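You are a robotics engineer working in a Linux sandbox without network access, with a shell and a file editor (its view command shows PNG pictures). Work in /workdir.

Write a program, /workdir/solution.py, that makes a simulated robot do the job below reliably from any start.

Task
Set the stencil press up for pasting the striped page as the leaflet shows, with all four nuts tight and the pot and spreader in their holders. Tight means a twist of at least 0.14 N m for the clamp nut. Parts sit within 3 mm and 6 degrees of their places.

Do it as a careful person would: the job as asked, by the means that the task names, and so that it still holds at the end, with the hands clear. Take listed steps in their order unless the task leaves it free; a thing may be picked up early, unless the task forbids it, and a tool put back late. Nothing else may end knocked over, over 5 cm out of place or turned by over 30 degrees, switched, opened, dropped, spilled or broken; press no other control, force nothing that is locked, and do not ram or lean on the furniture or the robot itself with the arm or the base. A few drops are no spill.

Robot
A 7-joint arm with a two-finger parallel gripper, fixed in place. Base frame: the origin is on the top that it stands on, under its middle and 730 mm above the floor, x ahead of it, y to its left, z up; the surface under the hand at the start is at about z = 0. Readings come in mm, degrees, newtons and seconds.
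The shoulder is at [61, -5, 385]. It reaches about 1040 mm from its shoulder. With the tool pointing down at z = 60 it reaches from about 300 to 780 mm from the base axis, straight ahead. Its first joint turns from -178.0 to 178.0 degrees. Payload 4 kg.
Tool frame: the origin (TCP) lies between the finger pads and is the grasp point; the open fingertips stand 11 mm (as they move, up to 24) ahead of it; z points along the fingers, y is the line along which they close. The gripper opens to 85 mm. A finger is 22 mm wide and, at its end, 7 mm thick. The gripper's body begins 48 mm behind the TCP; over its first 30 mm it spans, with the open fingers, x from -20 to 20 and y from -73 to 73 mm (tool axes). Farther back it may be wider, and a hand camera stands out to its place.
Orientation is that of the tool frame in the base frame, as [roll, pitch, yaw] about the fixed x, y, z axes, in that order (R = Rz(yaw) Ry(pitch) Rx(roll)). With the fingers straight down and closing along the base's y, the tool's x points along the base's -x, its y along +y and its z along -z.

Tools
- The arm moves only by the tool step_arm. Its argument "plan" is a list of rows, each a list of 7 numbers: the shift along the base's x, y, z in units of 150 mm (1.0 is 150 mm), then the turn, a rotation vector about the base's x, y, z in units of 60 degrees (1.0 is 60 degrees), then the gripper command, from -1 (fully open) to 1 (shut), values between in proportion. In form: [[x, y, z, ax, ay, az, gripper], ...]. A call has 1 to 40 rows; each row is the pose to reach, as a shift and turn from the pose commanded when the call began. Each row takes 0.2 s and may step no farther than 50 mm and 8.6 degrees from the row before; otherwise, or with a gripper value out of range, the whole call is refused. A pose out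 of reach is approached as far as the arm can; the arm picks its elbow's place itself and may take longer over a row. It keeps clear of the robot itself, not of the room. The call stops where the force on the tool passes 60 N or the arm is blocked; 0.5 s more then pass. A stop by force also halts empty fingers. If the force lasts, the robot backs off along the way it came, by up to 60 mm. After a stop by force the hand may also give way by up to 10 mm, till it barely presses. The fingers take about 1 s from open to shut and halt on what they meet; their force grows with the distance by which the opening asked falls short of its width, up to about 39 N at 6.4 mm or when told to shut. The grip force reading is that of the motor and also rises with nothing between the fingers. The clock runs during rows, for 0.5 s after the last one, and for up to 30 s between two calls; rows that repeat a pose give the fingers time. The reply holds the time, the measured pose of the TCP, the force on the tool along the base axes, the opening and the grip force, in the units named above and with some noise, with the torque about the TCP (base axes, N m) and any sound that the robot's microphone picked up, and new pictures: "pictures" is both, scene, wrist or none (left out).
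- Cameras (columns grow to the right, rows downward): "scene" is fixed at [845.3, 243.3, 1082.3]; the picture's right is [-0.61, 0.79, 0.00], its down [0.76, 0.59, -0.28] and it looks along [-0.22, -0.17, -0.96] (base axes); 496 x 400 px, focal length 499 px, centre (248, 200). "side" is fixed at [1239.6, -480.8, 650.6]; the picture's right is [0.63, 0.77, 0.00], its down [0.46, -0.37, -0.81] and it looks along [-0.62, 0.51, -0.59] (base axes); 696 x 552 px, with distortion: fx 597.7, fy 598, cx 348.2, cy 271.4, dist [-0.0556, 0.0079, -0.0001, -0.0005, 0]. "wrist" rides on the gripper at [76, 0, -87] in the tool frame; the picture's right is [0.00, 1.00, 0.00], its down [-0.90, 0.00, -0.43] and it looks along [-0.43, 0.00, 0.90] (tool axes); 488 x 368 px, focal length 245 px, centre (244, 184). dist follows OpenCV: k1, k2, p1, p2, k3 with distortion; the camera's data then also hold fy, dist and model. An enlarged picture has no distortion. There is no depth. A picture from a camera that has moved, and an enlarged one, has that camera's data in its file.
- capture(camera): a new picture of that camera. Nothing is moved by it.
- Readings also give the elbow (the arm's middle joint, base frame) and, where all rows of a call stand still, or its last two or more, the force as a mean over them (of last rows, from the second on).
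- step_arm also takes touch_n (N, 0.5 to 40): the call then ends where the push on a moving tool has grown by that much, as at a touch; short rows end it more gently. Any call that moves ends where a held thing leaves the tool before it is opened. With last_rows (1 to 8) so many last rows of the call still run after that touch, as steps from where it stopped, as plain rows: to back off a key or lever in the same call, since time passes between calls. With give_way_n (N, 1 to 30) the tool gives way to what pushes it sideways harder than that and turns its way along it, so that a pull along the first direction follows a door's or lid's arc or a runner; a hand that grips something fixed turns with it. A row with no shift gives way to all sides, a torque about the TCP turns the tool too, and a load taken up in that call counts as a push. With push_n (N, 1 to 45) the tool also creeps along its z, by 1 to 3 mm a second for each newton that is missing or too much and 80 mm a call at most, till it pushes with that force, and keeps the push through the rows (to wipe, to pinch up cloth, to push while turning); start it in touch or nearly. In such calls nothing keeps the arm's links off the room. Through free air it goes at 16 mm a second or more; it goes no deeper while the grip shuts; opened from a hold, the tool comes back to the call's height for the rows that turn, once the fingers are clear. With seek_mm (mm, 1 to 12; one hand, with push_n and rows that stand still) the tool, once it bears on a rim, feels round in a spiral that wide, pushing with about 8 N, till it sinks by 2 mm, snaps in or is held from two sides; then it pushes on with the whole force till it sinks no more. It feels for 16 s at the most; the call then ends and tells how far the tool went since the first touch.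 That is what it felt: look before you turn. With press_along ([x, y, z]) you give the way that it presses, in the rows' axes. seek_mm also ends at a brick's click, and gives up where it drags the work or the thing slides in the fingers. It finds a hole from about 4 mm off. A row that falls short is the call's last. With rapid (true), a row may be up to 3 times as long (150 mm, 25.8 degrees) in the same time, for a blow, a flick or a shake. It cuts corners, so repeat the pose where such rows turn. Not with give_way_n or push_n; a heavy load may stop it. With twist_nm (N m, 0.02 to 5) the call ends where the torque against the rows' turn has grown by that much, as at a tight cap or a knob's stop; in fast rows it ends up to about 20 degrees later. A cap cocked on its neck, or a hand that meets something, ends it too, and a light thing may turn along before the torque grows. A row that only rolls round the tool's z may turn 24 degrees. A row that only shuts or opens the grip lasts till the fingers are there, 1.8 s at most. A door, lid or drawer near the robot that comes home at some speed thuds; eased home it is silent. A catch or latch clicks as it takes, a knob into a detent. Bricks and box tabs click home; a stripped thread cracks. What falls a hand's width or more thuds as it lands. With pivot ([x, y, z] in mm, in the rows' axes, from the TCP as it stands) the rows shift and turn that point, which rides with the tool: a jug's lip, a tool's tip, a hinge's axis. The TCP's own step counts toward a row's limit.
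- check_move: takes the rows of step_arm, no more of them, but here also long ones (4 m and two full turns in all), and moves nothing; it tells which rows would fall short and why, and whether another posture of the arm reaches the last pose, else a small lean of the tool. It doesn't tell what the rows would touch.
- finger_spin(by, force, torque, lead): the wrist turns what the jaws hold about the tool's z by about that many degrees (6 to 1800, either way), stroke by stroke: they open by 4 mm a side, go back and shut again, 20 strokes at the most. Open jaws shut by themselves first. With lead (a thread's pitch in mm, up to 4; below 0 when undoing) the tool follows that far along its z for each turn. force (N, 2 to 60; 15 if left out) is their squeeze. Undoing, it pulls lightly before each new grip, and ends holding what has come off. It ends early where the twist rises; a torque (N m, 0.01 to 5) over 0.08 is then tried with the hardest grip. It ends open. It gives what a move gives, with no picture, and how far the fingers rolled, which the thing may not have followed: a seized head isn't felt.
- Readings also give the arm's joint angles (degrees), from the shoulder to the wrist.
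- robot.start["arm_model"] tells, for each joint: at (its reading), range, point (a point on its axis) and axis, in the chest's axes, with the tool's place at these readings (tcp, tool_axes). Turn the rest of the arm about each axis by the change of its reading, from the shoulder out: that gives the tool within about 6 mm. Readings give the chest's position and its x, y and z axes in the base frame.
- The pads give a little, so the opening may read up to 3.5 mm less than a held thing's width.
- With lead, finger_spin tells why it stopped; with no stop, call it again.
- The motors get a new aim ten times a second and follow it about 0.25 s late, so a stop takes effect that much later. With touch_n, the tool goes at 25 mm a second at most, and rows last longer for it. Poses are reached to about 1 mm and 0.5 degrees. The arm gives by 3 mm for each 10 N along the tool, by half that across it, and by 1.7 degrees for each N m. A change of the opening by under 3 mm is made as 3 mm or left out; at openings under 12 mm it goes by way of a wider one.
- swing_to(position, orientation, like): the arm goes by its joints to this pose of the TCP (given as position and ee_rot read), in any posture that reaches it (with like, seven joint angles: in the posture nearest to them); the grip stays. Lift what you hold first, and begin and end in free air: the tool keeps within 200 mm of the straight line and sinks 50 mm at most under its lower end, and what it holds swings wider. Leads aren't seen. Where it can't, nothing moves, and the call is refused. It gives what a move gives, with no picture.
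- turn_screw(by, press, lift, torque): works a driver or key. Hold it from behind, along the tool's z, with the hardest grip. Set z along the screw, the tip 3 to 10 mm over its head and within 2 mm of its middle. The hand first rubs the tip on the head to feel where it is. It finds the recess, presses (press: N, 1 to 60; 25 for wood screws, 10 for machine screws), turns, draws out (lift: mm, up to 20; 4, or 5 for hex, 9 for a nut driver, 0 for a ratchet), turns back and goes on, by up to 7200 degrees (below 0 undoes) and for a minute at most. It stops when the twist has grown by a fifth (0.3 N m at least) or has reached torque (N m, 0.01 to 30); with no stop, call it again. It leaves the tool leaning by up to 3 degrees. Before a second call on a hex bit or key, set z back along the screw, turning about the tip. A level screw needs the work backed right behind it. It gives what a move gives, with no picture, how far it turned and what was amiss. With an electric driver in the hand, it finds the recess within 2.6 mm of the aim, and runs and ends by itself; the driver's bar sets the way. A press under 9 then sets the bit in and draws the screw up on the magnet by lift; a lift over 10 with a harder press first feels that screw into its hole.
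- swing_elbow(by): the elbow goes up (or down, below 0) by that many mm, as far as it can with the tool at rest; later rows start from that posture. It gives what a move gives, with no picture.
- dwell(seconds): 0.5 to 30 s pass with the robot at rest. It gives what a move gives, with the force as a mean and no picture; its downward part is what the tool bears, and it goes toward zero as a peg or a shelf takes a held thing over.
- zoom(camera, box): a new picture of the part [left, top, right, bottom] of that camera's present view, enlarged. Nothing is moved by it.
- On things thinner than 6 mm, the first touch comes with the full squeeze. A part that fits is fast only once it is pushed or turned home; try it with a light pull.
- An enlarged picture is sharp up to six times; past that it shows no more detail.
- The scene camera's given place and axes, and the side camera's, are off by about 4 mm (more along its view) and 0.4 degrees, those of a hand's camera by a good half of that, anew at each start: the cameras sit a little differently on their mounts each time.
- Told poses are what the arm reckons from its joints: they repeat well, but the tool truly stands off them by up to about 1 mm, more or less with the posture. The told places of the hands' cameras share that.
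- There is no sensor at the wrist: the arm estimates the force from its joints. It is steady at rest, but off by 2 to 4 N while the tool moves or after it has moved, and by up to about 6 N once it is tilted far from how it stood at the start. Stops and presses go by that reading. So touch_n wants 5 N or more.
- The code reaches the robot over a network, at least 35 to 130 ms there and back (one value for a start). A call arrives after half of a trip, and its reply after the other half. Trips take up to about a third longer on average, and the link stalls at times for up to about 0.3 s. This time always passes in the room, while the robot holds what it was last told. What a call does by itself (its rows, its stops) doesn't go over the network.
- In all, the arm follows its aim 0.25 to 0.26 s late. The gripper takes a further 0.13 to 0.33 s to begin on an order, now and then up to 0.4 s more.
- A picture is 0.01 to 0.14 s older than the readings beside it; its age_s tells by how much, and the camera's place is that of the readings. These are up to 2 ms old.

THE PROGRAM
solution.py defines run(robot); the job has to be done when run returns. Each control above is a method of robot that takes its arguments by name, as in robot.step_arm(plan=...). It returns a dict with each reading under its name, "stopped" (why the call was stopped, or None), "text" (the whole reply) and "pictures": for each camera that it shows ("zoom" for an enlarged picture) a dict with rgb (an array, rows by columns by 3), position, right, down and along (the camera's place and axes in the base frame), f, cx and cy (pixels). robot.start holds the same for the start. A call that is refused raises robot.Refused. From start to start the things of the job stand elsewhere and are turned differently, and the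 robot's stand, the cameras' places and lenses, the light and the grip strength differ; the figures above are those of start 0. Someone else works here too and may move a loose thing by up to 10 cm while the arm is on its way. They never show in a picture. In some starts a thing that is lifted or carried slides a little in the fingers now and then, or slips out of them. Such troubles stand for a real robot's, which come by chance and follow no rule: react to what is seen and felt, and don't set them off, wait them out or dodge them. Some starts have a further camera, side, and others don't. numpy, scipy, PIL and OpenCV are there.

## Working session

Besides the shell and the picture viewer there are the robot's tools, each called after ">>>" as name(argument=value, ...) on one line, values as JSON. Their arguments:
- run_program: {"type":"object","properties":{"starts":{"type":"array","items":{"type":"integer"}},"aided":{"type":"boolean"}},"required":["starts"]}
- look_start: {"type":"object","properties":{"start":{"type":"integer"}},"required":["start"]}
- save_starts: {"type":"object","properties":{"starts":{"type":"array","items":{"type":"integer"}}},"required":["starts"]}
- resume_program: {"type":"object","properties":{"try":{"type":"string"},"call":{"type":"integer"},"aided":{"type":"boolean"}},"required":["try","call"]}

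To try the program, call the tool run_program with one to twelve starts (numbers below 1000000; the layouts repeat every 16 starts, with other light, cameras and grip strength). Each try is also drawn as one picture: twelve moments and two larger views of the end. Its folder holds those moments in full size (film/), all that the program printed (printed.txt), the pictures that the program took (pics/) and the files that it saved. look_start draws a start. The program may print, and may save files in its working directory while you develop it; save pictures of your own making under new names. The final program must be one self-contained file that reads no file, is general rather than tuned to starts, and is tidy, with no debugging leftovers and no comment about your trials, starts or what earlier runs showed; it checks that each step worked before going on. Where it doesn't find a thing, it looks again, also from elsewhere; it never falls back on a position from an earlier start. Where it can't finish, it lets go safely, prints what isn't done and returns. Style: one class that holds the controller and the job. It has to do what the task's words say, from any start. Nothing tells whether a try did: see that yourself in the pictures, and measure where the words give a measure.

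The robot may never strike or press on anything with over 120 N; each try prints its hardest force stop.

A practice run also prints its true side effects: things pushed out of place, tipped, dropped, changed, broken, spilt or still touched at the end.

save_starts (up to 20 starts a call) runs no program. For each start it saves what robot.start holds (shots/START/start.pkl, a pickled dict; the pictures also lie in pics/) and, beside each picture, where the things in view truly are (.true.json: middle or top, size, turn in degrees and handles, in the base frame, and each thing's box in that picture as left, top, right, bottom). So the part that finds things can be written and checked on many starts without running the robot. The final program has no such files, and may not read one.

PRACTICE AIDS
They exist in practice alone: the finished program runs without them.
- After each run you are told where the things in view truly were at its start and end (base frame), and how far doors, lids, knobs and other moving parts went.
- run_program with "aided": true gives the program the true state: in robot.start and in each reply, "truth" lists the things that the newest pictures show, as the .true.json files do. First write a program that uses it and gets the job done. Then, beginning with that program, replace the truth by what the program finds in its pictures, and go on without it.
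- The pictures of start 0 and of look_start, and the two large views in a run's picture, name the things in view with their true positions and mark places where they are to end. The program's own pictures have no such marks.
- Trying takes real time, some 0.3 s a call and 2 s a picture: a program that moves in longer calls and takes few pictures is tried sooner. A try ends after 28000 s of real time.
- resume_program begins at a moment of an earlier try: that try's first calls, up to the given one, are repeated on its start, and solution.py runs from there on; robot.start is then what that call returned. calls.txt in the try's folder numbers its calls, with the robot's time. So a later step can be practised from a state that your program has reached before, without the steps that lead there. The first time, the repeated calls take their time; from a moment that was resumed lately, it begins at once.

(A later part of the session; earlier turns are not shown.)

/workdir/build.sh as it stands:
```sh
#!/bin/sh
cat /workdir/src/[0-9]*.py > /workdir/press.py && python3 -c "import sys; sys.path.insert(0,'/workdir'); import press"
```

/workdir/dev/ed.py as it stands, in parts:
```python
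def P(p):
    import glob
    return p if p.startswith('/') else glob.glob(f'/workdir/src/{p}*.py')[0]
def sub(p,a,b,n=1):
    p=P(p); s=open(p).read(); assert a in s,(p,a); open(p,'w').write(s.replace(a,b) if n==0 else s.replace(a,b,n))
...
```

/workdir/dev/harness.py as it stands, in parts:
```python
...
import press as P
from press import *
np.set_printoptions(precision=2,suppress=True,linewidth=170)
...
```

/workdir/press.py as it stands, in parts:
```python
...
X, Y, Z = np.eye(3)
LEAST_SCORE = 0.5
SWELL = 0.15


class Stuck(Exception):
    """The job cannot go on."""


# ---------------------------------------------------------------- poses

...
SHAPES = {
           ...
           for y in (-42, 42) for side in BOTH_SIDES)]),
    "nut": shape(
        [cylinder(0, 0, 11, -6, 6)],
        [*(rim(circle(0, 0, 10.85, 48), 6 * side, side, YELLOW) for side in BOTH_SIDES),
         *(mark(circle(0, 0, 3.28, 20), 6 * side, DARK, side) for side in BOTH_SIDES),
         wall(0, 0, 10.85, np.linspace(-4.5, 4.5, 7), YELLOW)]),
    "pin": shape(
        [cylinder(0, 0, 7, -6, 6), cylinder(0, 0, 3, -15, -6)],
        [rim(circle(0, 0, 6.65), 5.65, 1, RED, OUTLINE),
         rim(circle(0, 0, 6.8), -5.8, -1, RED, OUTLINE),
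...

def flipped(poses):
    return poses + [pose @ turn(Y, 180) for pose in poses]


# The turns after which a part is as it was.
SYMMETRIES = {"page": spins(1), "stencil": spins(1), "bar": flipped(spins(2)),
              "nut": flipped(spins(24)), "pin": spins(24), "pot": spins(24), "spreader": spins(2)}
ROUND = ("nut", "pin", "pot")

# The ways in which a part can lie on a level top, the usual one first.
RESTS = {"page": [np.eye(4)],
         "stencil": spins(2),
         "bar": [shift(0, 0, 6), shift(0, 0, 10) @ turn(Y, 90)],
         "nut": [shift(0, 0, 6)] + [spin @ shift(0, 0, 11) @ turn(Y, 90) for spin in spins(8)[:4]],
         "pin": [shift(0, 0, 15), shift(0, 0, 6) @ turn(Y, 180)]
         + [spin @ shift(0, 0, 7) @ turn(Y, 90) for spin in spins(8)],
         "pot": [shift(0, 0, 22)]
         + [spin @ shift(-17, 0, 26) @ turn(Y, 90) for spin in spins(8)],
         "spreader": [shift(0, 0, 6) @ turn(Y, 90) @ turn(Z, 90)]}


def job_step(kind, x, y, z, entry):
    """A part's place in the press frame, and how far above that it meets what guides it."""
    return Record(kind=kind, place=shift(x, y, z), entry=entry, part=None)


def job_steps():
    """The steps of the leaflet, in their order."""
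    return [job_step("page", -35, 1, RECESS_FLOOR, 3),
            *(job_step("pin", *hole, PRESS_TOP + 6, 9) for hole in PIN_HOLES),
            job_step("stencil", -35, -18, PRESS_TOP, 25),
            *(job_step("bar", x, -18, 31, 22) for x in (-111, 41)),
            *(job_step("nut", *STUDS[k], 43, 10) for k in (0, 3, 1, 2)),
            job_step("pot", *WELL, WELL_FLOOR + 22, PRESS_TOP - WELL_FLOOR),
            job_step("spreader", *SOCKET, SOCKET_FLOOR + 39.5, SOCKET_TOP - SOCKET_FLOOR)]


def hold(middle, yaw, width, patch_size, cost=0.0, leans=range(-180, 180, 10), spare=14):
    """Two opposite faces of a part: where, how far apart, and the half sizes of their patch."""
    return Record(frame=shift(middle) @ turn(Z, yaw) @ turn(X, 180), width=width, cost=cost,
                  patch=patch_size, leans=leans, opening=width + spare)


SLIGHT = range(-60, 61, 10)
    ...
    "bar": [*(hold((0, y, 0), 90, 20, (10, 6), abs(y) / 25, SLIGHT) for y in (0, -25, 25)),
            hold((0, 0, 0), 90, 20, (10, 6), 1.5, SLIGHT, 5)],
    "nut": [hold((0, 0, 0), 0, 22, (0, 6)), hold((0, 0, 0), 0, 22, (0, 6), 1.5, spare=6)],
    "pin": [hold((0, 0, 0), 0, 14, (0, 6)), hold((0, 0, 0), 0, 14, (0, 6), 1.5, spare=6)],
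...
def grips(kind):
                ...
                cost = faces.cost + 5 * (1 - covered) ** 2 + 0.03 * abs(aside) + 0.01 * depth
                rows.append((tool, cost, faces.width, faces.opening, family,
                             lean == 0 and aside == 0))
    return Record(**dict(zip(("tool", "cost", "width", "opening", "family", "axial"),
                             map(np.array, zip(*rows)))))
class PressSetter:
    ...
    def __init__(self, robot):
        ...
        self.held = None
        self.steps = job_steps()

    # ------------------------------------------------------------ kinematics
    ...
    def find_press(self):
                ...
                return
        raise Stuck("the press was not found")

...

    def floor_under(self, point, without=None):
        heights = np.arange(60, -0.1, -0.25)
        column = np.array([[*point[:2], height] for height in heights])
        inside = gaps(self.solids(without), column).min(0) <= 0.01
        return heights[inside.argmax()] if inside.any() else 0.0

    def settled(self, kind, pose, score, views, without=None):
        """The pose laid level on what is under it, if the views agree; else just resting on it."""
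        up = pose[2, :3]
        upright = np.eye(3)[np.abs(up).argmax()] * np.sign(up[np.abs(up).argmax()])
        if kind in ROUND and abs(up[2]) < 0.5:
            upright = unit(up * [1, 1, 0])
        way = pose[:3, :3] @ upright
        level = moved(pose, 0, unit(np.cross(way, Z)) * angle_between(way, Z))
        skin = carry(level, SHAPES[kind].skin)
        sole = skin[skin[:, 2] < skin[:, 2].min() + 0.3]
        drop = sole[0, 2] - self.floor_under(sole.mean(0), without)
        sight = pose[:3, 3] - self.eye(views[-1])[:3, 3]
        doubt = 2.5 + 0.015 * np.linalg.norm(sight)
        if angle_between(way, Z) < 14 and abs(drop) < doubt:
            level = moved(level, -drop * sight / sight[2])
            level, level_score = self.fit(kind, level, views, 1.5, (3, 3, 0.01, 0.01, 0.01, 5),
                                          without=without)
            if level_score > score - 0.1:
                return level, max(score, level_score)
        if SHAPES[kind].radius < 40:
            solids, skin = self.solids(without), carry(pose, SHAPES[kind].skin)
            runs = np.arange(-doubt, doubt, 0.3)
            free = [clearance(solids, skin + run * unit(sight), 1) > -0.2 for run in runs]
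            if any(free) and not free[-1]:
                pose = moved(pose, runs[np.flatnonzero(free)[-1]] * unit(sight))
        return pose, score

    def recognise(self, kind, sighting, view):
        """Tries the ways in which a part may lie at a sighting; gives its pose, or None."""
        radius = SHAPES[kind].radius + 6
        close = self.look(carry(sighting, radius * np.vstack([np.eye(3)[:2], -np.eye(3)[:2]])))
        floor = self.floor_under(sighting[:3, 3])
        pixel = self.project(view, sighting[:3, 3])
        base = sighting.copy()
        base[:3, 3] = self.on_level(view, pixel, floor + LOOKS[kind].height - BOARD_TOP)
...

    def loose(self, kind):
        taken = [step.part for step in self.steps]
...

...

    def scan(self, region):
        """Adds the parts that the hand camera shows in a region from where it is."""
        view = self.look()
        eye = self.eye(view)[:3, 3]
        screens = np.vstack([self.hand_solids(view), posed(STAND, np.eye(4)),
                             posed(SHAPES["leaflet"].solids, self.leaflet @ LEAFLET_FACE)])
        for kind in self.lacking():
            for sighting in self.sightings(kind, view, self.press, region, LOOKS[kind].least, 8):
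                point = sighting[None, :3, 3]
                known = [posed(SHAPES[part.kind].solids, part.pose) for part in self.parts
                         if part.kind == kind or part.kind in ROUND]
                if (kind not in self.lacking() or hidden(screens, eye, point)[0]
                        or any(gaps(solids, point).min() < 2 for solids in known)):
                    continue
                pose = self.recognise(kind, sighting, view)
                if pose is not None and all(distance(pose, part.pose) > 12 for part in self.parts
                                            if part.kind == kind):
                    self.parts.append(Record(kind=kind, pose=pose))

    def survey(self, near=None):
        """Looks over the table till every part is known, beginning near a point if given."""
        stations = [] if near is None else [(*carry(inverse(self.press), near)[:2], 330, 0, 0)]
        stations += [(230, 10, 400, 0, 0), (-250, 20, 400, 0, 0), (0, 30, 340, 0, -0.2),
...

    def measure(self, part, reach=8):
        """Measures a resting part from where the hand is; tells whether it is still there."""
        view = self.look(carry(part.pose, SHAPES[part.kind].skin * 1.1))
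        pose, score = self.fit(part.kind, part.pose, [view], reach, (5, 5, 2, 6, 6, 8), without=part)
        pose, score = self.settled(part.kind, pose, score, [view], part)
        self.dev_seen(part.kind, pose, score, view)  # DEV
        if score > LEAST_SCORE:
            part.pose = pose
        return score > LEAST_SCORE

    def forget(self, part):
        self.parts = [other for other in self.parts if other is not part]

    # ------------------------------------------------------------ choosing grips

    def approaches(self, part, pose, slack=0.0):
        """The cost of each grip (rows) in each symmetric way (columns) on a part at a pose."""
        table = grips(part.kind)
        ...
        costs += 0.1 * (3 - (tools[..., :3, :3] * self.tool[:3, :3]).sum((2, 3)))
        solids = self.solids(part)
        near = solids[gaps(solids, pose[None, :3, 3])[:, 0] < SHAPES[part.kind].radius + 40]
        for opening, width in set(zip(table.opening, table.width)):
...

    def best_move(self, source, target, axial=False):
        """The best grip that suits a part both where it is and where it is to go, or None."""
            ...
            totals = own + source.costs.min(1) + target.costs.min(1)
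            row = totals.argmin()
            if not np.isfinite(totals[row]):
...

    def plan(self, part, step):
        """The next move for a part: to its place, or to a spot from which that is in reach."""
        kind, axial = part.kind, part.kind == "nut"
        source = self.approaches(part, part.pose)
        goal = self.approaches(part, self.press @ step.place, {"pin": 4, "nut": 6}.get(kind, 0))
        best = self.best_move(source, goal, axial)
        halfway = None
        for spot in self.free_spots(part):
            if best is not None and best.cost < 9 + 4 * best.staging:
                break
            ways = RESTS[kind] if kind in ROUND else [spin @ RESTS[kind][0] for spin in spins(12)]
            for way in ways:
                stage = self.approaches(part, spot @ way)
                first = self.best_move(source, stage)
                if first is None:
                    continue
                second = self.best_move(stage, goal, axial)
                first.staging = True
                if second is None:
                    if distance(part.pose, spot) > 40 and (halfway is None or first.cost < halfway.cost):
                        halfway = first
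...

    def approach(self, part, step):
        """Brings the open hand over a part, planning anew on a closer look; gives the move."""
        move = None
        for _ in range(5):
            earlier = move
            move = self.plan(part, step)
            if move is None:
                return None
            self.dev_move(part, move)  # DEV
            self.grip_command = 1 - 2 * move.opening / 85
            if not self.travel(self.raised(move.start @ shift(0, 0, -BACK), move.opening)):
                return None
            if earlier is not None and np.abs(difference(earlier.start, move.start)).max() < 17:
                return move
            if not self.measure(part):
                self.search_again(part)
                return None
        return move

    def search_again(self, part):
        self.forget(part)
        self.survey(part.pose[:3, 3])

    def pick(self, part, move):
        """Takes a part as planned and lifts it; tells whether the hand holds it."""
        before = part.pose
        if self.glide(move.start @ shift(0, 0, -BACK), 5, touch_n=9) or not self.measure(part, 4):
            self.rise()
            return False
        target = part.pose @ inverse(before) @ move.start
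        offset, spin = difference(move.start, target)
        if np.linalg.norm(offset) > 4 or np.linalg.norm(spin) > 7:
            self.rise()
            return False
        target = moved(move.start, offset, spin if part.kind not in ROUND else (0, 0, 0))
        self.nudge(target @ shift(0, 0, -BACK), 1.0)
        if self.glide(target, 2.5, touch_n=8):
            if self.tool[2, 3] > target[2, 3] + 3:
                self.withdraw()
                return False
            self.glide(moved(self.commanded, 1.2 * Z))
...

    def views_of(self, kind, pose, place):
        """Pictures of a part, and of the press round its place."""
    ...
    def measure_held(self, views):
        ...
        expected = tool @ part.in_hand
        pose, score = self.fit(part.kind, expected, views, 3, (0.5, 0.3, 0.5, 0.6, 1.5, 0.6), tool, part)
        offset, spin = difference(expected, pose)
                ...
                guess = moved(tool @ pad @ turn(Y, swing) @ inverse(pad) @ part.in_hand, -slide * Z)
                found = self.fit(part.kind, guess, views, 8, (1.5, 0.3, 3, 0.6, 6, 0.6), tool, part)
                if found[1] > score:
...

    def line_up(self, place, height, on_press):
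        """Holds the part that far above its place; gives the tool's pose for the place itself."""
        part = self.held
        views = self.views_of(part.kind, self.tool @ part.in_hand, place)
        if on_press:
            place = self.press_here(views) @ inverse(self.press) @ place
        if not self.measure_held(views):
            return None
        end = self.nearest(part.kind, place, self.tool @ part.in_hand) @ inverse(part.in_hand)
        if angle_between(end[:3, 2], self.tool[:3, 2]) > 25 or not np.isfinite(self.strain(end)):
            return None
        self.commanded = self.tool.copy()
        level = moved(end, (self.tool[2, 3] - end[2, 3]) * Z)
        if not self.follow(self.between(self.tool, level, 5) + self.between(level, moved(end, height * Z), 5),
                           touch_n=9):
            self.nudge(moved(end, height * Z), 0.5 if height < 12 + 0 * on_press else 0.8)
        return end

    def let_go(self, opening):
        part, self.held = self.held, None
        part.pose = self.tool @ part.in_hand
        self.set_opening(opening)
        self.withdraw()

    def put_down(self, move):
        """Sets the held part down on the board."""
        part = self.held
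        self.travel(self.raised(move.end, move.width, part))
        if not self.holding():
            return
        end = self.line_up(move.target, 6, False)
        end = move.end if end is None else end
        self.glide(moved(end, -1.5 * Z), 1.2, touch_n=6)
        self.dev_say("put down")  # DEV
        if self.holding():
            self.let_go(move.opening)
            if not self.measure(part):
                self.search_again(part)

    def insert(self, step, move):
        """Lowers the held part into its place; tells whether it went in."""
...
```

View /workdir/tmp/v.png

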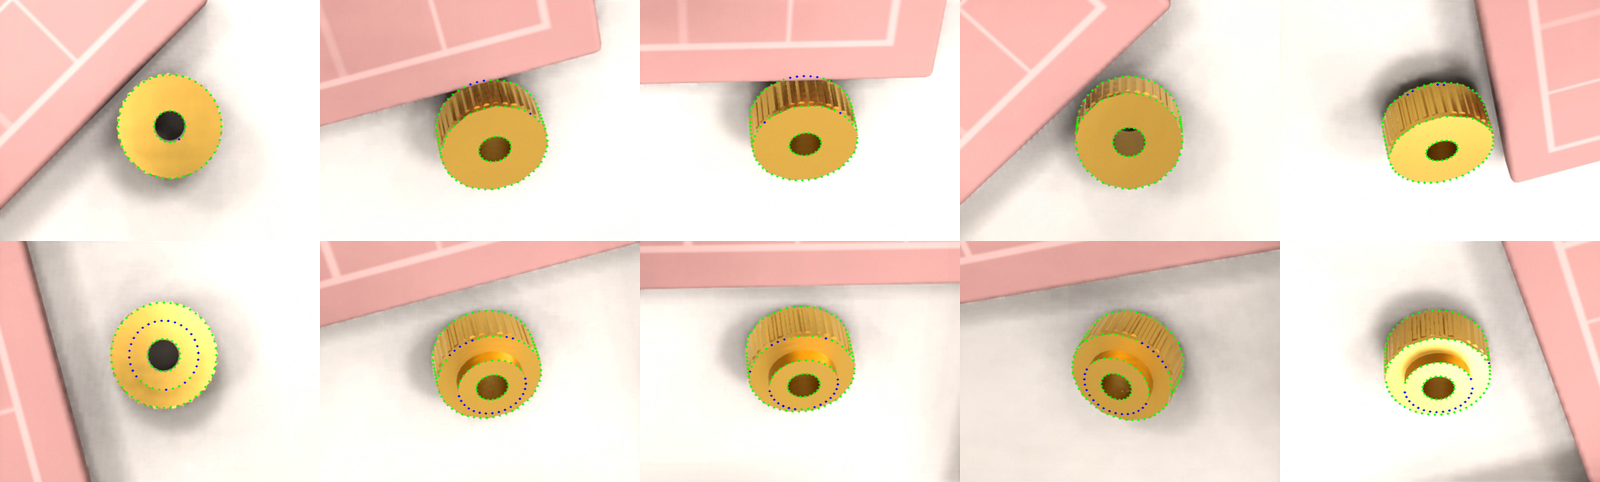

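```bash
cd /workdir; python3 - <<'E'
import sys; sys.path.insert(0,'dev')
from ed import *
cut('10','    "nut": shape(','    "pin": shape(','''    "nut": shape(
        [cylinder(0, 0, 11, -3, 6), cylinder(0, 0, 7, -6, -3)],
        [rim(circle(0, 0, 10.85, 48), 6, 1, YELLOW),
         rim(circle(0, 0, 10.85, 48), -3, -1, YELLOW),
         rim(circle(0, 0, 7, 14), -6, -1, ANY),
         *(mark(circle(0, 0, 3.3, 24), 6 * side, DARK, side) for side in BOTH_SIDES),
         wall(0, 0, 10.95, np.linspace(-2, 5, 7), YELLOW)], 3),
''')
E
./build.sh; cat > tmp/t5.py <<'E'
import sys; sys.path.insert(0,'/workdir/dev')
from harness import *
J,L,view=load('013')
for n,c in [(k,(513,-254,6)) for k in (50,51,52,53,54,25)]+[(k,(634,-362,6)) for k in (55,56,57,58,59,23)]:
    v=view(n); out=[]
    for f in (np.eye(4),turn(X,180)):
        g=shift(c)@f
        p,s=J.fit('nut',g,[v],8,(8,8,2.5,10,10,10)); p2,s2=J.settled('nut',p,s,[v])
        p3,s3=J.fit('nut',g,[v],3,(3,3,.01,.01,.01,5))
        out.append(f'free {s:.2f} tilt {np.degrees(np.arccos(abs(p[2,2]))):.1f} z {p[2,3]:.1f} settled {s2:.2f} z {p2[2,3]:.1f} level {s3:.2f}')
    print(n,' | '.join(out))
E
python3 tmp/t5.py
```

```text
50 free 0.90 tilt 4.2 z 5.5 settled 0.90 z 6.0 level 0.90 | free 0.79 tilt 1.9 z 5.0 settled 0.80 z 6.0 level 0.80
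51 free 0.66 tilt 0.8 z 4.3 settled 0.66 z 6.0 level 0.62 | free 0.83 tilt 0.4 z 6.1 settled 0.83 z 6.0 level 0.83
52 free 0.68 tilt 0.3 z 4.8 settled 0.68 z 6.0 level 0.68 | free 0.84 tilt 0.6 z 6.0 settled 0.84 z 6.0 level 0.85
53 free 0.68 tilt 0.3 z 3.9 settled 0.68 z 6.0 level 0.66 | free 0.83 tilt 0.4 z 5.6 settled 0.84 z 6.0 level 0.84
54 free 0.71 tilt 0.7 z 4.4 settled 0.71 z 6.0 level 0.70 | free 0.87 tilt 0.6 z 5.4 settled 0.87 z 6.0 level 0.87
25 free 0.72 tilt 12.1 z 5.8 settled 0.72 z 6.0 level 0.73 | free 0.84 tilt 0.5 z 5.5 settled 0.84 z 6.0 level 0.84
55 free 0.89 tilt 4.2 z 5.2 settled 0.89 z 6.0 level 0.84 | free 0.71 tilt 2.1 z 6.8 settled 0.71 z 6.0 level 0.70
56 free 0.91 tilt 0.6 z 6.9 settled 0.91 z 6.0 level 0.91 | free 0.66 tilt 9.5 z 8.3 settled 0.66 z 6.0 level 0.47
57 free 0.90 tilt 0.8 z 6.3 settled 0.90 z 6.0 level 0.89 | free 0.62 tilt 9.4 z 8.4 settled 0.62 z 6.0 level 0.47
58 free 0.92 tilt 1.3 z 6.4 settled 0.92 z 6.0 level 0.92 | free 0.77 tilt 8.0 z 7.3 settled 0.77 z 6.0 level 0.67
59 free 0.92 tilt 0.5 z 7.3 settled 0.92 z 6.0 level 0.92 | free 0.47 tilt 10.0 z 8.2 settled 0.68 z 6.0 level 0.34
23 free 0.92 tilt 1.1 z 5.4 settled 0.93 z 6.0 level 0.92 | free 0.73 tilt 8.5 z 6.2 settled 0.73 z 6.0 level 0.66
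```

```bash
cd /workdir; grep -n "seated\|lowered\|lined up\|== \|spun\|rolled" runs/011_start4/log.txt | head -60; sed -n 1,400p runs/011_start4/printed.txt | head; grep -n -A3 "finger_spin" runs/011_start4/calls.txt | head -20; grep -n -B1 -A14 "rose to the torque" runs/011_start4/log.txt | head -60
```

```text
72:== page [-35.   1.] t=42.6
83:  lined up t=61.0 F [-0.8, 1.2, -0.8] T [-0.33, -0.09, 0.04] op 13.9 gf 19.6  off [-0.12  0.43  4.1 ]
84:  lowered t=62.8 F [-2.8, 1.8, 4.6] T [-0.29, -0.07, 0.02] op 13.9 gf 19.8  off [ 0.58 -0.27  0.3 ]
87:seated True [0.26 0.17 0.01] [ 0.1  -0.1   0.31] 0.919431279620853
88:== pin [-77.  78.] t=66.1
99:  lined up t=87.6 F [0.6, -0.1, -2.9] T [0.02, 0.05, 0.01] op 13.6 gf 19.5  off [ 0.26  0.28 10.84]
101:  lowered t=90.3 F [0.7, 1.1, 1.4] T [-0.11, -0.06, -0.02] op 13.6 gf 19.9 stopped in row 11: the force on the tool off [-0.24  0.08  0.84]
104:seated True [-0.03 -0.13  0.01] [-0.41 -0.17  0.11] 0.9230769230769231
105:== pin [ 7. 78.] t=93.4
116:  lined up t=118.2 F [1.1, 0.5, -1.7] T [-0.11, 0.03, -0.03] op 13.6 gf 20.0  off [-0.85  0.66 10.2 ]
118:  lowered t=120.9 F [-0.8, 0.4, 0.8] T [-0.16, -0.07, -0.01] op 13.6 gf 19.5 stopped in row 11: the force on the tool off [-0.35  0.26  0.2 ]
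121:seated True [-0.36  0.13  0.01] [ 0.47 -0.1   0.11] 0.9038461538461539
122:== stencil [-35. -18.] t=123.8
133:  lined up t=141.9 F [-1.5, 0.9, -0.7] T [-0.26, -0.31, 0.16] op 29.9 gf 19.5  off [ 0.24  0.27 26.17]
134:  lowered t=147.3 F [-1.4, 1.9, 1.7] T [-0.46, -0.13, 0.2] op 29.9 gf 19.5  off [ 0.04  0.37 -0.23]
137:seated True [ 0.35  0.2  -0.03] [-0.04  0.17  0.2 ] 0.9020979020979021
138:== bar [-111.  -18.] t=150.6
149:  lined up t=169.5 F [1.4, -0.4, -2.3] T [0.19, 0.21, 0.08] op 20.0 gf 19.1  off [-0.08 -0.41 23.75]
150:  lowered t=174.4 F [0.7, 1.6, -0.3] T [-0.2, 0.08, 0.05] op 20.0 gf 19.2  off [ 0.22 -0.41 -0.65]
153:seated True [ 0.89 -0.21 -0.  ] [ 0.1  -0.19 -0.01] 0.9087647841662488
154:== bar [ 41. -18.] t=177.1
165:  lined up t=195.6 F [0.9, 0.6, -2.4] T [-0.07, 0.13, 0.06] op 20.0 gf 19.5  off [ 0.36  0.65 23.15]
166:  lowered t=200.6 F [-0.6, 1.3, 2.5] T [0.08, -0.09, 0.02] op 20.0 gf 19.7  off [ 0.46  0.65 -0.55]
169:seated True [0.88 0.51 0.03] [ 0.18 -0.09  0.15] 0.9041215197854144
170:== nut [-111.   24.] t=203.5
181:  lined up t=229.2 F [1.0, -0.6, -1.6] T [0.01, 0.28, 0.03] op 22.0 gf 20.3  off [-0.44  0.04 11.46]
183:  lowered t=231.1 F [-2.2, 0.1, -1.8] T [0.04, -0.38, -0.19] op 21.5 gf 19.8 stopped in row 7: the force on the tool  off [-0.24  0.14  5.56]
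196:fingers rolled: 880.0
198:  spun t=293.0 F [-1.2, 0.7, 0.3] T [-0.13, -0.22, -0.02] op 33.6 gf 0.0 
211:fingers rolled: 900.0
213:  spun t=364.2 F [-1.2, 0.4, -1.3] T [0.04, -0.06, -0.06] op 31.6 gf 0.0 
226:fingers rolled: 373.0
229:  spun t=412.3 F [-0.9, 1.0, -1.2] T [-0.15, -0.06, -0.06] op 31.9 gf 0.1 the twist at the wrist rose to the torqu
232:seated True [ 0.04 -0.01  0.01] [-0.01 -0.65  0.19] 0.7544151997760324
233:== nut [ 41. -60.] t=415.2
252:  lined up t=468.3 F [-1.4, 0.9, -1.1] T [-0.09, -0.19, 0.19] op 20.3 gf 20.1  off [-1.   -0.14 11.36]
254:  lowered t=470.4 F [0.1, 1.7, 1.0] T [-0.09, 0.26, 0.09] op 20.3 gf 19.6 stopped in row 8: the force on the tool  off [-0.5  -0.24  7.16]
267:fingers rolled: 180.0
270:  spun t=492.8 F [-1.4, 2.8, -1.1] T [-0.37, -0.25, 0.01] op 0.0 gf 15.9 the grip shut on nothing
273:seated False [ 0.79  1.18 -0.  ] [ 0.01  0.06 -0.  ] 0.0935156023203589
286:    print(f'== {step.kind} {step.place[:2,3]} t={s.reading["clock"]}'); s.checkpoint(); super().do(step)
EXC Stuck('the nut could not be placed')
END t 499.3 real 682 views 91 done 7
181:181 293.0 s finger_spin
182:182 364.2 s finger_spin
183:183 412.3 s finger_spin
184-184 413.5 s step_arm
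185-185 415.2 s step_arm
186-186 415.3 s zoom
--
229:229 492.8 s finger_spin
230-230 494.3 s step_arm
231-231 495.9 s step_arm
232-232 495.9 s zoom
227-strokes: 5
228:stopped: the twist at the wrist rose to the torque asked for
229-  spun t=412.3 F [-0.9, 1.0, -1.2] T [-0.15, -0.06, -0.06] op 31.9 gf 0.1 the twist at the wrist rose to the torqu
230-  [73] press 0.87 d [-0.08  0.09 -0.27] [-0.   -0.04 -0.  ]
231-  [74] nut 0.75 [-111.14   24.07   42.66] z[0.01 0.01 1.  ] yaw -176.0
232-seated True [ 0.04 -0.01  0.01] [-0.01 -0.65  0.19] 0.7544151997760324
233-== nut [ 41. -60.] t=415.2
234-  checkpoint call 187
235-MOVE nut t=415.2 cost 0.8 stage False  from tilt 13 post [-18.  75.  46.   5.  47. -11.] to tilt 0 post [  9.  52.  96.  -0.  33. -39.] grip [ 0. -0. 21.]
236-  [75] nut 0.73 [-341.96   31.99   13.76] z[ 0. -0.  1.] yaw 2.7
237-MOVE nut t=419.3 cost 5.9 stage True [220. -80.  14.] z[ 0. -0.  1.] yaw -135.1 from tilt 10 post [-20.  77.  38.   1.  54.  -7.] to tilt 10 post [ 36.  52. 110.  10.  16. -80.] grip [-4. -0. 22.]
238-  [76] nut 0.72 [-341.89   32.13   13.76] z[ 0. -0.  1.] yaw -0.3
239-  gripped t=429.1 F [-1.3, 0.7, -2.2] T [-0.17, -0.14, 0.06] op 21.2 gf 19.9 
240-  [78] nut 0.57 [223.64 -79.08  66.39] z[-0.04 -0.    1.  ] yaw -179.8 inhand d [-2.9  -0.15  2.41] [ 0.   -2.4  -0.01]
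241-  put down t=441.1 F [-1.0, 1.3, -0.1] T [-0.46, 0.1, 0.11] op 21.2 gf 20.0 
242-  [79] nut 0.76 [217.58 -80.15  14.  ] z[ 0. -0.  1.] yaw -179.7
```

```bash
cd /workdir; python3 - <<'E'
import sys; sys.path.insert(0,'dev')
from ed import *
sub('10','''class Stuck(Exception):
    """The job cannot go on."""


''','')
sub('10','LEAST_SCORE = 0.5','LEAST_SCORE = 0.55')
sub('40','raise Stuck(','raise RuntimeError(')
cut('17','def flipped','# The ways in which','''# The turns after which a part is as it was.
FLIP = turn(Y, 180)
SYMMETRIES = {"page": spins(1), "stencil": spins(1), "nut": spins(24), "pin": spins(24),
              "pot": spins(24), "spreader": spins(2),
              "bar": spins(2) + [spin @ FLIP for spin in spins(2)]}
ROUND = ("nut", "pin", "pot")


def lying(height):
    return [spin @ shift(0, 0, height) @ turn(Y, 90) for spin in spins(8)]


''')
cut('17','RESTS = {','def hold(','''RESTS = {"page": [np.eye(4)],
         "stencil": spins(2),
         "bar": [shift(0, 0, 6), shift(0, 0, 10) @ turn(Y, 90)],
         "nut": [shift(0, 0, 6), shift(0, 0, 6) @ FLIP, *lying(10.8)],
         "pin": [shift(0, 0, 15), shift(0, 0, 6) @ FLIP, *lying(7)],
         "pot": [shift(0, 0, 22), *(rest @ shift(0, 0, -17) for rest in lying(26))],
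         "spreader": [shift(0, 0, 6) @ turn(Y, 90) @ turn(Z, 90)]}

# The ways in which a part is put down for a new grip. A bar on edge is let go aslant, and a pin
# does not stand on its shank.
STAGES = {kind: [spin @ RESTS[kind][0] for spin in spins(12)] for kind in RESTS}
STAGES["bar"] += [spin @ shift(0, 0, 13) @ turn(Y, 40) for spin in spins(6)]
STAGES.update(nut=RESTS["nut"], pin=RESTS["pin"][1:], pot=RESTS["pot"][:1])
THREAD = 5.6


def job_step(kind, x, y, z, entry, play):
    """A part's place in the press frame, the length of what guides it there, and its play."""
    return Record(kind=kind, place=shift(x, y, z), entry=entry, play=play, part=None)


def job_steps():
    """The steps of the leaflet, in their order. A nut is placed on the top of its thread."""
    return [job_step("page", -35, 1, RECESS_FLOOR, 3, 1.2),
            *(job_step("pin", *hole, PRESS_TOP + 6, 9, 0.6) for hole in PIN_HOLES),
            job_step("stencil", -35, -18, PRESS_TOP, 25, 1.0),
            *(job_step("bar", x, -18, 31, 22, 1.0) for x in (-111, 41)),
            *(job_step("nut", *STUDS[k], 43 + THREAD, 4.4, 0.6) for k in (0, 3, 1, 2)),
            job_step("pot", *WELL, WELL_FLOOR + 22, PRESS_TOP - WELL_FLOOR, 1.7),
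            job_step("spreader", *SOCKET, SOCKET_FLOOR + 39.5, SOCKET_TOP - SOCKET_FLOOR, 2.0)]


''')
sub('17','''            hold((0, 0, 0), 90, 20, (10, 6), 1.5, SLIGHT, 5)],
    "nut": [hold((0, 0, 0), 0, 22, (0, 6)), hold((0, 0, 0), 0, 22, (0, 6), 1.5, spare=6)],''','''            hold((0, 0, 0), 90, 20, (10, 6), 1.5, SLIGHT, 5),
            hold((0, 0, 0), 90, 12, (10, 10), 3, SLIGHT, 5, tipped=90)],
    "nut": [hold((0, 0, 1.5), 0, 22, (0, 4.5)), hold((0, 0, 1.5), 0, 22, (0, 4.5), 1.5, spare=6)],''')
sub('17','''def hold(middle, yaw, width, patch_size, cost=0.0, leans=range(-180, 180, 10), spare=14):''','''def hold(middle, yaw, width, patch_size, cost=0.0, leans=range(-180, 180, 10), spare=14, tipped=0):''')
sub('17','''    return Record(frame=shift(middle) @ turn(Z, yaw) @ turn(X, 180), width=width, cost=cost,
                  patch=patch_size, leans=leans, opening=width + spare)''','''    return Record(frame=shift(middle) @ turn(Z, yaw) @ turn(X, 180 - tipped), width=width,
                  cost=cost, patch=patch_size, leans=leans, opening=width + spare)''')
sub('17','''                rows.append((tool, cost, faces.width, faces.opening, family,
                             lean == 0 and aside == 0))
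    return Record(**dict(zip(("tool", "cost", "width", "opening", "family", "axial"),''','''                rows.append((tool, cost, faces.width, faces.opening, family))
    return Record(**dict(zip(("tool", "cost", "width", "opening", "family"),''')
sub('20','''        self.steps = job_steps()
''','''        self.shunned = []
        self.steps = job_steps()
''')

# ---- planner
sub('50','''        solids = self.solids(part)
        near =''','''        for tool in self.shunned:
            alike = ramp((tools[..., :3, :3] * tool[:3, :3]).sum((2, 3)), 2, 3)
            costs += 4 * alike * (np.linalg.norm(tools[..., :3, 3] - tool[:3, 3], axis=2) < 40)
        solids = self.solids(part)
        near =''')
cut('50','    def best_move','            row = totals','''    def best_move(self, source, target):
        """The best grip that suits a part both where it is and where it is to go, or None."""
        table = grips(source.part.kind)
        while True:
            totals = table.cost + source.costs.min(1) + target.costs.min(1)
''')
cut('50','    def plan(',None,'''    def plan(self, part, step):
        """The next move for a part: to its place, or to a spot that brings that within reach."""
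        source = self.approaches(part, part.pose)
        goal = self.approaches(part, self.press @ step.place, 4 * (part.kind == "pin"))
        best = self.best_move(source, goal)
        for spot in self.free_spots(part):
            if best is not None and best.cost < 9 + 4 * best.staging:
                break
            for way in STAGES[part.kind]:
                stage = self.approaches(part, spot @ way)
                first = self.best_move(source, stage)
                if first is None:
                    continue
                second = self.best_move(stage, goal)
                first.staging = True
                first.cost += 4 + (50 - 20 * way[2, 2] if second is None else second.cost)
                if best is None or first.cost < best.cost:
                    best = first
        return best
''')

# ---- finding
cut('40','    def floor_under','    def loose(','''    def floor_under(self, point, without=None):
        heights = np.arange(60, -0.1, -0.25)
        column = np.array([[*point[:2], height] for height in heights])
        inside = gaps(self.solids(without), column).min(0) <= 0.01
        return heights[inside.argmax()] if inside.any() else 0.0

    def settled(self, kind, pose, score, view, without=None):
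        """The pose laid level on what is under it, if the view agrees; else just resting on it."""
        up = pose[2, :3]
        upright = np.eye(3)[np.abs(up).argmax()] * np.sign(up[np.abs(up).argmax()])
        if kind in ROUND and abs(up[2]) < 0.5:
            upright = unit(up * [1, 1, 0])
        way = pose[:3, :3] @ upright
        level = moved(pose, 0, unit(np.cross(way, Z)) * angle_between(way, Z))
        skin = carry(level, SHAPES[kind].skin)
        sole = skin[skin[:, 2] < skin[:, 2].min() + 0.3]
        drop = sole[0, 2] - self.floor_under(sole.mean(0), without)
        sight = pose[:3, 3] - self.eye(view)[:3, 3]
        doubt = 2.5 + 0.015 * np.linalg.norm(sight)
        if angle_between(way, Z) < 14 and abs(drop) < doubt:
            level = moved(level, -drop * sight / sight[2])
            level, level_score = self.fit(kind, level, [view], 1.5, (3, 3, 0.01, 0.01, 0.01, 5),
                                          without=without)
            if level_score > score - 0.1:
                return level, max(score, level_score)
        if kind in ROUND or kind == "bar":
            solids, skin = self.solids(without), carry(pose, SHAPES[kind].skin)
            runs = np.arange(-doubt, doubt, 0.3)
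            free = [clearance(solids, skin + run * unit(sight), 1) > -0.2 for run in runs]
            if any(free) and not free[-1]:
                pose = moved(pose, runs[np.flatnonzero(free)[-1]] * unit(sight))
        return pose, score

    def footholds(self, kind, sighting, view):
        """Where along the line of sight a thing would stand: on what lies under its middle, and
        on what lies under its highest end."""
        pixel = self.project(view, sighting[:3, 3])
        height = LOOKS[kind].height - BOARD_TOP
        line = np.array([self.on_level(view, pixel, floor + height) - height * Z
                         for floor in np.arange(40, -0.1, -0.5)])
        solids = self.solids()
        ends = 0.9 * SHAPES[kind].solids[0][4] * sighting[:3, 1]
        firsts = [np.append(gaps(solids, line + aside).min(0)[:-1] <= 0.01, True).argmax()
                  for aside in (0, ends, -ends)]
        return [moved(sighting, line[first] - sighting[:3, 3])
                for first in dict.fromkeys([firsts[0], min(firsts)])]

    def recognise(self, kind, sighting, view):
        """Tries the ways in which a part may lie at a sighting; gives its pose, or None."""
        radius = SHAPES[kind].radius + 6
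        close = self.look(carry(sighting, radius * np.vstack([np.eye(3)[:2], -np.eye(3)[:2]])))
        rests = list(RESTS[kind])
        if kind in ("nut", "pot", "bar"):
            rests += [shift(0, 0, 3) @ rests[0] @ spin @ turn(Y, 25)
                      for spin in spins(2 if kind == "bar" else 6)]
        best, best_score = None, 0.0
        for (index, rest), base in product(enumerate(rests), self.footholds(kind, sighting, view)):
            pose, score = self.fit(kind, base @ rest, [close], 8, (8, 8, 2.5, 10, 10, 10))
            if score < 0.75 and score > 0.25:
                pose, score = self.fit(kind, pose, [close], 5, (5, 5, 2.5, 10, 10, 10))
            pose, score = self.settled(kind, pose, score, close)
            room = clearance(self.solids(), carry(pose, SHAPES[kind].skin), 20)
            score -= 0.04 * (index > 0) + 0.03 * max(0, -room - 3, room - 6)
            if score > best_score:
                best, best_score = pose, score
            if best_score > 0.85:
                break
        self.dev_seen(kind, best, best_score, close)  # DEV
        return best if best_score > LEAST_SCORE else None

''')
cut('40','    def scan(','    def survey(','''    def scan(self, region):
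        """Adds the parts that the hand camera shows in a region from where it is."""
        view = self.look()
        eye = self.eye(view)[:3, 3]
        screens = np.vstack([self.hand_solids(view), posed(STAND, np.eye(4)),
                             posed(SHAPES["leaflet"].solids, self.leaflet @ LEAFLET_FACE)])
        for kind in self.lacking():
            for sighting in self.sightings(kind, view, self.press, region, LOOKS[kind].least, 8):
                point = sighting[None, :3, 3]
                beyond = self.on_level(view, self.project(view, point), 0)
                known = [posed(SHAPES[part.kind].solids, part.pose) for part in self.parts
                         if part.kind == kind or (part.kind in ROUND and kind in ROUND)]
                if (kind not in self.lacking() or hidden(screens, eye, point)[0]
                        or any(hidden(solids, eye, beyond)[0] for solids in known)):
                    continue
                pose = self.recognise(kind, sighting, view)
                if pose is not None and all(distance(pose, part.pose) > 12 for part in self.parts
                                            if part.kind == kind):
                    self.parts.append(Record(kind=kind, pose=pose, failures=0))

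''')
cut('40','    def measure(',None,'''    def measure(self, part, reach=8):
        """Measures a resting part from where the hand is; tells whether it is still there."""
        view = self.look(carry(part.pose, SHAPES[part.kind].skin * 1.1))
        fits = [self.fit(part.kind, guess, [view], reach, (5, 5, 2, 6, 6, 8), without=part)
                for guess in [part.pose] + [part.pose @ FLIP] * (part.kind == "nut")]
        pose, score = max(fits, key=lambda found: found[1])
        pose, score = self.settled(part.kind, pose, score, view, part)
        self.dev_seen(part.kind, pose, score, view)  # DEV
        if score > LEAST_SCORE:
            part.pose = pose
        return score > LEAST_SCORE

    def look_anew(self, near):
        """Forgets where the loose parts were, and finds them again, beginning near a point."""
        self.parts = [step.part for step in self.steps if step.part is not None]
        self.survey(near)
''')

# ---- job
cut('60','    def approach(','    def views_of','''    def approach(self, part, step):
        """Brings the open hand over a part, planning anew on a closer look; gives the move."""
        move = None
        for _ in range(5):
            earlier, move = move, self.plan(part, step)
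            if move is None:
                self.go_and_see(part.pose[:3, 3], 200 + SHAPES[part.kind].radius)
                if not self.measure(part):
                    self.look_anew(part.pose[:3, 3])
                return None
            self.dev_move(part, move)  # DEV
            self.grip_command = 1 - 2 * move.opening / 85
            if not self.travel(self.raised(move.start @ shift(0, 0, -BACK), move.opening)):
                self.shunned.append(move.start)
                return None
            if earlier is not None and np.abs(difference(earlier.start, move.start)).max() < 17:
                return move
            if not self.measure(part):
                self.shunned.append(move.start)
                self.look_anew(part.pose[:3, 3])
                return None
        return move

    def pick(self, part, move):
        """Takes a part as planned and lifts it; tells whether the hand holds it."""
        before = part.pose
        if self.glide(move.start @ shift(0, 0, -BACK), 5, touch_n=9) or not self.measure(part, 4):
            return self.missed(move)
        target = part.pose @ inverse(before) @ move.start
        offset, spin = difference(move.start, target)
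        if np.linalg.norm(offset) > 4 or np.linalg.norm(spin) > 7:
            self.rise()
            return False
        target = moved(move.start, offset, spin if part.kind not in ROUND else (0, 0, 0))
        self.nudge(target @ shift(0, 0, -BACK), 1.0)
        if self.glide(target, 2.5, touch_n=8):
            if self.tool[2, 3] > target[2, 3] + 3:
                return self.missed(move)
            self.glide(moved(self.commanded, 1.2 * Z))
        self.set_opening(0)
        self.dev_say("gripped")  # DEV
        if not -5 < self.opening - move.width < 2.5:
            self.set_opening(move.opening)
            return self.missed(move)
        self.held = part
        part.in_hand = move.in_hand.copy()
        part.in_hand[[0, 2], 3] += (inverse(self.tool) @ target)[[0, 2], 3]
        part.width = self.opening
        self.glide(moved(self.commanded, 6 * Z), 3)
        self.rise()
        return self.holding()

    def missed(self, move):
        """Backs away from a grip that failed, and looks at how things now lie."""
        self.shunned.append(move.start)
        self.withdraw()
        self.look_anew(move.start[:3, 3])
        return False

    def holding(self):
        """Whether the part is still between the fingers; looks for it if it is not."""
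        if self.held is not None and self.opening < self.held.width - 3:
            print(f"The {self.held.kind} slipped out of the fingers.")
            self.held = None
            self.rise()
            self.look_anew(self.tool[:3, 3])
        return self.held is not None

''')
cut('60','    def line_up(',None,'''    def line_up(self, place, height, on_press):
        """Holds the part that far above its place; gives the tool's pose for the place itself."""
        part = self.held
        views = self.views_of(part.kind, self.tool @ part.in_hand, place)
        if on_press:
            place = self.press_here(views) @ inverse(self.press) @ place
        if not self.measure_held(views):
            return None
        end = self.nearest(part.kind, place, self.tool @ part.in_hand) @ inverse(part.in_hand)
        if angle_between(end[:3, 2], self.tool[:3, 2]) > 25 or not np.isfinite(self.strain(end)):
            return None
        self.commanded = self.tool.copy()
        above = moved(end, height * Z)
        level = moved(above, max(self.tool[2, 3] - above[2, 3], 0) * Z)
        if not self.follow(self.between(self.tool, level, 5) + self.between(level, above, 5),
                           touch_n=9):
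            self.nudge(above, 0.5 if height < 12 else 0.8)
        return end

    def let_go(self, opening):
        part, self.held = self.held, None
        part.pose = self.tool @ part.in_hand
        self.set_opening(opening)
        self.withdraw()

    def put_down(self, tool, opening, place=None):
        """Sets the held part down, with the tool at a pose or as the part's place asks."""
        part = self.held
        arrived = self.travel(self.raised(tool, part.width, part))
        if not self.holding():
            return
        if not arrived:
            raise RuntimeError(f"there is no way to put the {part.kind} down")
        end = None if place is None else self.line_up(place, 6, False)
        self.glide(moved(tool if end is None else end, -1.5 * Z), 1.5, touch_n=6)
        self.dev_say("put down")  # DEV
        if self.holding():
            self.let_go(opening)
            if not self.measure(part):
                self.look_anew(part.pose[:3, 3])

    def insert(self, step, move):
        """Lowers the held part into its place; tells whether it went in."""
        part, place = self.held, self.press @ step.place
        if not self.travel(self.raised(moved(move.end, (step.entry - 8) * Z), move.width, part)):
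            return False
        for attempt in range(3):
            for height in (step.entry + 4, step.entry + 1.5)[attempt > 0:]:
                end = self.line_up(place, height, True) if self.holding() else None
                if end is None:
                    return False
            self.dev_say("lined up", end)  # DEV
            self.glide(moved(end, -2 * Z), 1.2, touch_n=7)
            self.dev_say("lowered", end)  # DEV
            if part.kind in ("pin", "nut", "spreader") and self.tool[2, 3] - end[2, 3] > 2.2:
                self.follow([self.commanded] * 2, push_n=8, seek_mm=3, press_along=[0, 0, -1])
                print(self.reading["text"][:700])  # DEV
                self.commanded = self.tool.copy()
                self.dev_say("sought", end)  # DEV
            if self.tool[2, 3] - end[2, 3] < 2.2:
                return self.holding()
            self.glide(moved(self.commanded, (end[2, 3] + step.entry + 3 - self.tool[2, 3]) * Z), 4)
        return False

    def fetch(self, part, step):
        """Takes a part one move nearer to its place."""
        move = self.approach(part, step)
        if move is None or not self.pick(part, move):
            part.failures += 1
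        elif move.staging:
            self.put_down(move.end, move.opening, move.target)
        elif self.insert(step, move):
            self.let_go(move.opening)
        elif self.holding():
            self.shunned.append(move.end)
            self.rise()
            self.put_down(move.start, move.opening)

    # ------------------------------------------------------------ the job

    def gauge(self, step, part):
        """How far above its place a part stands; None unless it is seen upright and in line."""
        place = self.press @ step.place
        for slant in (None, (0, -0.6, 1), (0.6, 0, 1)):
            if slant and not self.go_and_see(place[:3, 3], 170 + SHAPES[part.kind].radius,
                                             self.press[:3, :3] @ unit(np.array(slant))):
                continue
            guess = self.nearest(part.kind, moved(place, (part.pose[2, 3] - place[2, 3]) * Z),
                                 part.pose)
            views = self.views_of(part.kind, guess, place)
            drift = self.press_here(views) @ inverse(self.press)
            spread = (step.play / 3, step.play / 3, 2, 1, 1, 2)
            pose, score = self.fit(part.kind, drift @ guess, views, 4, spread, without=part)
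            self.dev_seen(part.kind, pose, score, views[-1])  # DEV
            pose = inverse(drift) @ pose
            offset, spin = difference(self.nearest(part.kind, place, pose), pose)
            print("gauge", offset, spin, score)  # DEV
            if (score > LEAST_SCORE and np.linalg.norm(offset[:2]) < step.play + 0.7
                    and np.linalg.norm(spin) < 5):
                part.pose = pose
                return offset[2]
        return None

    def spin_down(self, step, part):
        """Turns a nut down its stud; tells whether the twist rose to a tight nut's."""
        grip = moved(self.press @ step.place, (part.pose[2, 3] - step.place[2, 3] + 22) * Z)
        tools = grip @ np.array(spins(24)) @ turn(X, 180)
        turning = 3 - (tools[:, :3, :3] * self.tool[:3, :3]).sum((1, 2))
        tool = tools[(self.strain(tools) + turning).argmin()]
        self.grip_command = 1 - 2 * 34 / 85
        if not self.travel(moved(tool, 22 * Z)):
            return False
        tool = self.press_here([self.look()]) @ inverse(self.press) @ tool
        self.nudge(moved(tool, 14 * Z), 0.5)
        tight = False
        if not self.glide(tool, 3, touch_n=8):
            self.nudge(tool, 0.4)
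            while self.tool[2, 3] > step.place[2, 3] + 22 - THREAD - 1.2:
                self.note(self.robot.finger_spin(by=720, force=15, torque=TIGHT, lead=1))
                print(self.reading["text"][-260:])  # DEV
                self.dev_say("spun", tool)  # DEV
                if self.reading["stopped"]:
                    tight = "rose to the torque" in self.reading["stopped"]
                    break
            self.commanded = self.tool.copy()
            part.pose = moved(part.pose, (self.tool[2, 3] - tool[2, 3]) * Z)
        self.set_opening(36)
        self.withdraw()
        return tight

    def fasten(self, step, part):
        """Whether a part that seems to be at its place is truly home; a nut is tightened first."""
        height = self.gauge(step, part)
        if part.kind != "nut":
            return height is not None and abs(height) < 1.6
        for _ in range(4):
            if height is None or not -THREAD - 1.6 < height < 1.6:
                return False
            tight = self.spin_down(step, part)
            height = self.gauge(step, part)
            if tight and height is not None and abs(height + THREAD) < 1.2:
                return True
        return False

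    def do(self, step):
        """Works at one step of the leaflet till its part is seen to be home."""
        place = self.press @ step.place
        self.shunned = []
        for _ in range(16):
            if not self.loose(step.kind):
                self.survey()
            if not self.loose(step.kind):
                raise RuntimeError(f"no {step.kind} was found")
            part = min(self.loose(step.kind), key=lambda one: (
                distance(one.pose, place) > 9, one.failures, distance(one.pose, self.tool)))
            if distance(part.pose, place) < 9:
                if self.fasten(step, part):
                    step.part = part
                    return
                if not self.measure(part):
                    self.look_anew(place[:3, 3])
                    continue
            self.fetch(part, step)
        raise RuntimeError(f"the {step.kind} could not be placed")

    def stand_clear(self):
        """Sets down whatever the hand holds, and takes the hand well away from the work."""
        if self.held is not None:
            self.glide(moved(self.commanded, -self.tool[2, 3] * Z), 3, touch_n=6)
            self.let_go(self.held.width + 14)
        self.glide(moved(self.commanded, 50 * Z))
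        self.set_opening(85)
        if self.press is not None:
            self.go_and_see(carry(self.press, (0, 0, PRESS_TOP)), 380)

    def run(self):
        try:
            self.find_press()
            self.find_leaflet()
            self.survey()
            for step in self.steps:
                self.do(step)
        except (RuntimeError, self.robot.Refused) as trouble:
            left = ", ".join(step.kind for step in self.steps if step.part is None)
            print(f"Stopped, because {trouble}. Not done: {left}.")
        else:
            print("The press is set up.")
        self.stand_clear()


def run(robot):
    PressSetter(robot).run()
''')
sub('10','SWELL = 0.15','SWELL = 0.15\nTIGHT = 0.2')
sub('60','''        pose, score = self.fit(part.kind, expected, views, 3, (0.5, 0.3, 0.5, 0.6, 1.5, 0.6), tool, part)''','''        roll = 6 if part.kind == "spreader" else 0.6
        pose, score = self.fit(part.kind, expected, views, 3, (0.5, 0.3, 0.5, roll, 1.5, roll),
                               tool, part)''')
sub('60','(1.5, 0.3, 3, 0.6, 6, 0.6)','(1.5, 0.3, 3, roll, 6, roll)')
sub('40','''    def survey(self, near=None):
        """Looks over the table till every part is known, beginning near a point if given."""
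''','''    def survey(self, near=None):
        """Looks over the table till every part is known, beginning near a point if given."""
''')
E
./build.sh; sed -i 's/^from press import \*/from press import *\ndel run/' dev/harness.py
cat > solution.py <<'E'
import sys; sys.path.insert(0,'/workdir/dev')
from harness import *
def fn(J):
    for p in J.parts: p.failures=0
    done=[s.part for s in J.steps]; J.steps=job_steps(); J.shunned=[]
    for s,p in zip(J.steps,done): s.part=p
    for s in [J.steps[7],J.steps[10],J.steps[11]]: J.do(s)
    J.stand_clear()
def run(robot): go(robot,fn,resume=("011",187))
E
```

```text
(no output)
```

>>> resume_program(try="011_start4", call=187)

```text
start 4: the program ran to its end; ended at 1057 s after 444 calls; force stops 0; side effects: none; picture: runs/014_start4/film.png
truly, at the start (base frame, mm): mounted striped page middle [735.0, -135.0, 15.0], turned 135.0 degrees; framed leaf stencil middle [272.0, 117.0, 16.0], turned 135.0 degrees; red register pin middle [609.0, -327.0, 11.0], turned 12.0 degrees; clamp bar middle [640.0, -230.0, 14.0], turned -135.0 degrees; red register pin middle [481.0, -198.0, 11.0], turned 167.0 degrees; clamp bar middle [601.0, -268.0, 14.0], turned -135.0 degrees; sealed paste pot middle [442.0, 327.0, 27.0], turned 72.0 degrees; pink paste spreader middle [358.0, 178.0, 21.0], turned -135.0 degrees; clamp nut middle [779.0, -319.0, 14.0], turned 76.0 degrees; clamp nut middle [760.0, -261.0, 14.0], turned -150.0 degrees; clamp nut middle [672.0, -319.0, 14.0], turned 127.0 degrees; clamp nut middle [499.0, -165.0, 14.0], turned 127.0 degrees; stencil press middle [541.0, 4.0, 28.0], turned 135.0 degrees; pink project board middle [527.0, -10.0, 10.0], turned 135.0 degrees;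 press leaflet middle [344.0, -272.0, 133.0], turned 133.0 degrees
truly, at the end (base frame, mm): mounted striped page middle [557.0, -21.0, 29.0], turned 138.0 degrees; framed leaf stencil middle [570.0, -7.0, 32.0], turned 139.0 degrees; red register pin middle [475.0, -50.0, 28.0], turned 91.0 degrees; clamp bar middle [627.0, -58.0, 32.0], turned -42.0 degrees; red register pin middle [537.0, -107.0, 25.0], turned -134.0 degrees; clamp bar middle [514.0, 44.0, 36.0], turned -41.0 degrees; sealed paste pot middle [433.0, 36.0, 40.0], turned 65.0 degrees; pink paste spreader middle [495.0, 108.0, 69.0], turned 170.0 degrees; clamp nut middle [779.0, -319.0, 14.0], turned 76.0 degrees; clamp nut middle [541.0, 75.0, 48.0], turned -168.0 degrees; clamp nut middle [672.0, -319.0, 14.0], turned 127.0 degrees; clamp nut middle [599.0, -89.0, 44.0], turned 124.0 degrees; stencil press middle [531.0, 3.0, 31.0], turned 138.0 degrees; pink project board middle [527.0, -10.0, 10.0], turned 135.0 degrees; press leaflet middle [344.0, -272.0, 133.0], turned 133.0 degrees
EXC RuntimeError('the spreader could not be placed')
END t 1057.0 real 677 views 263 done 9
```

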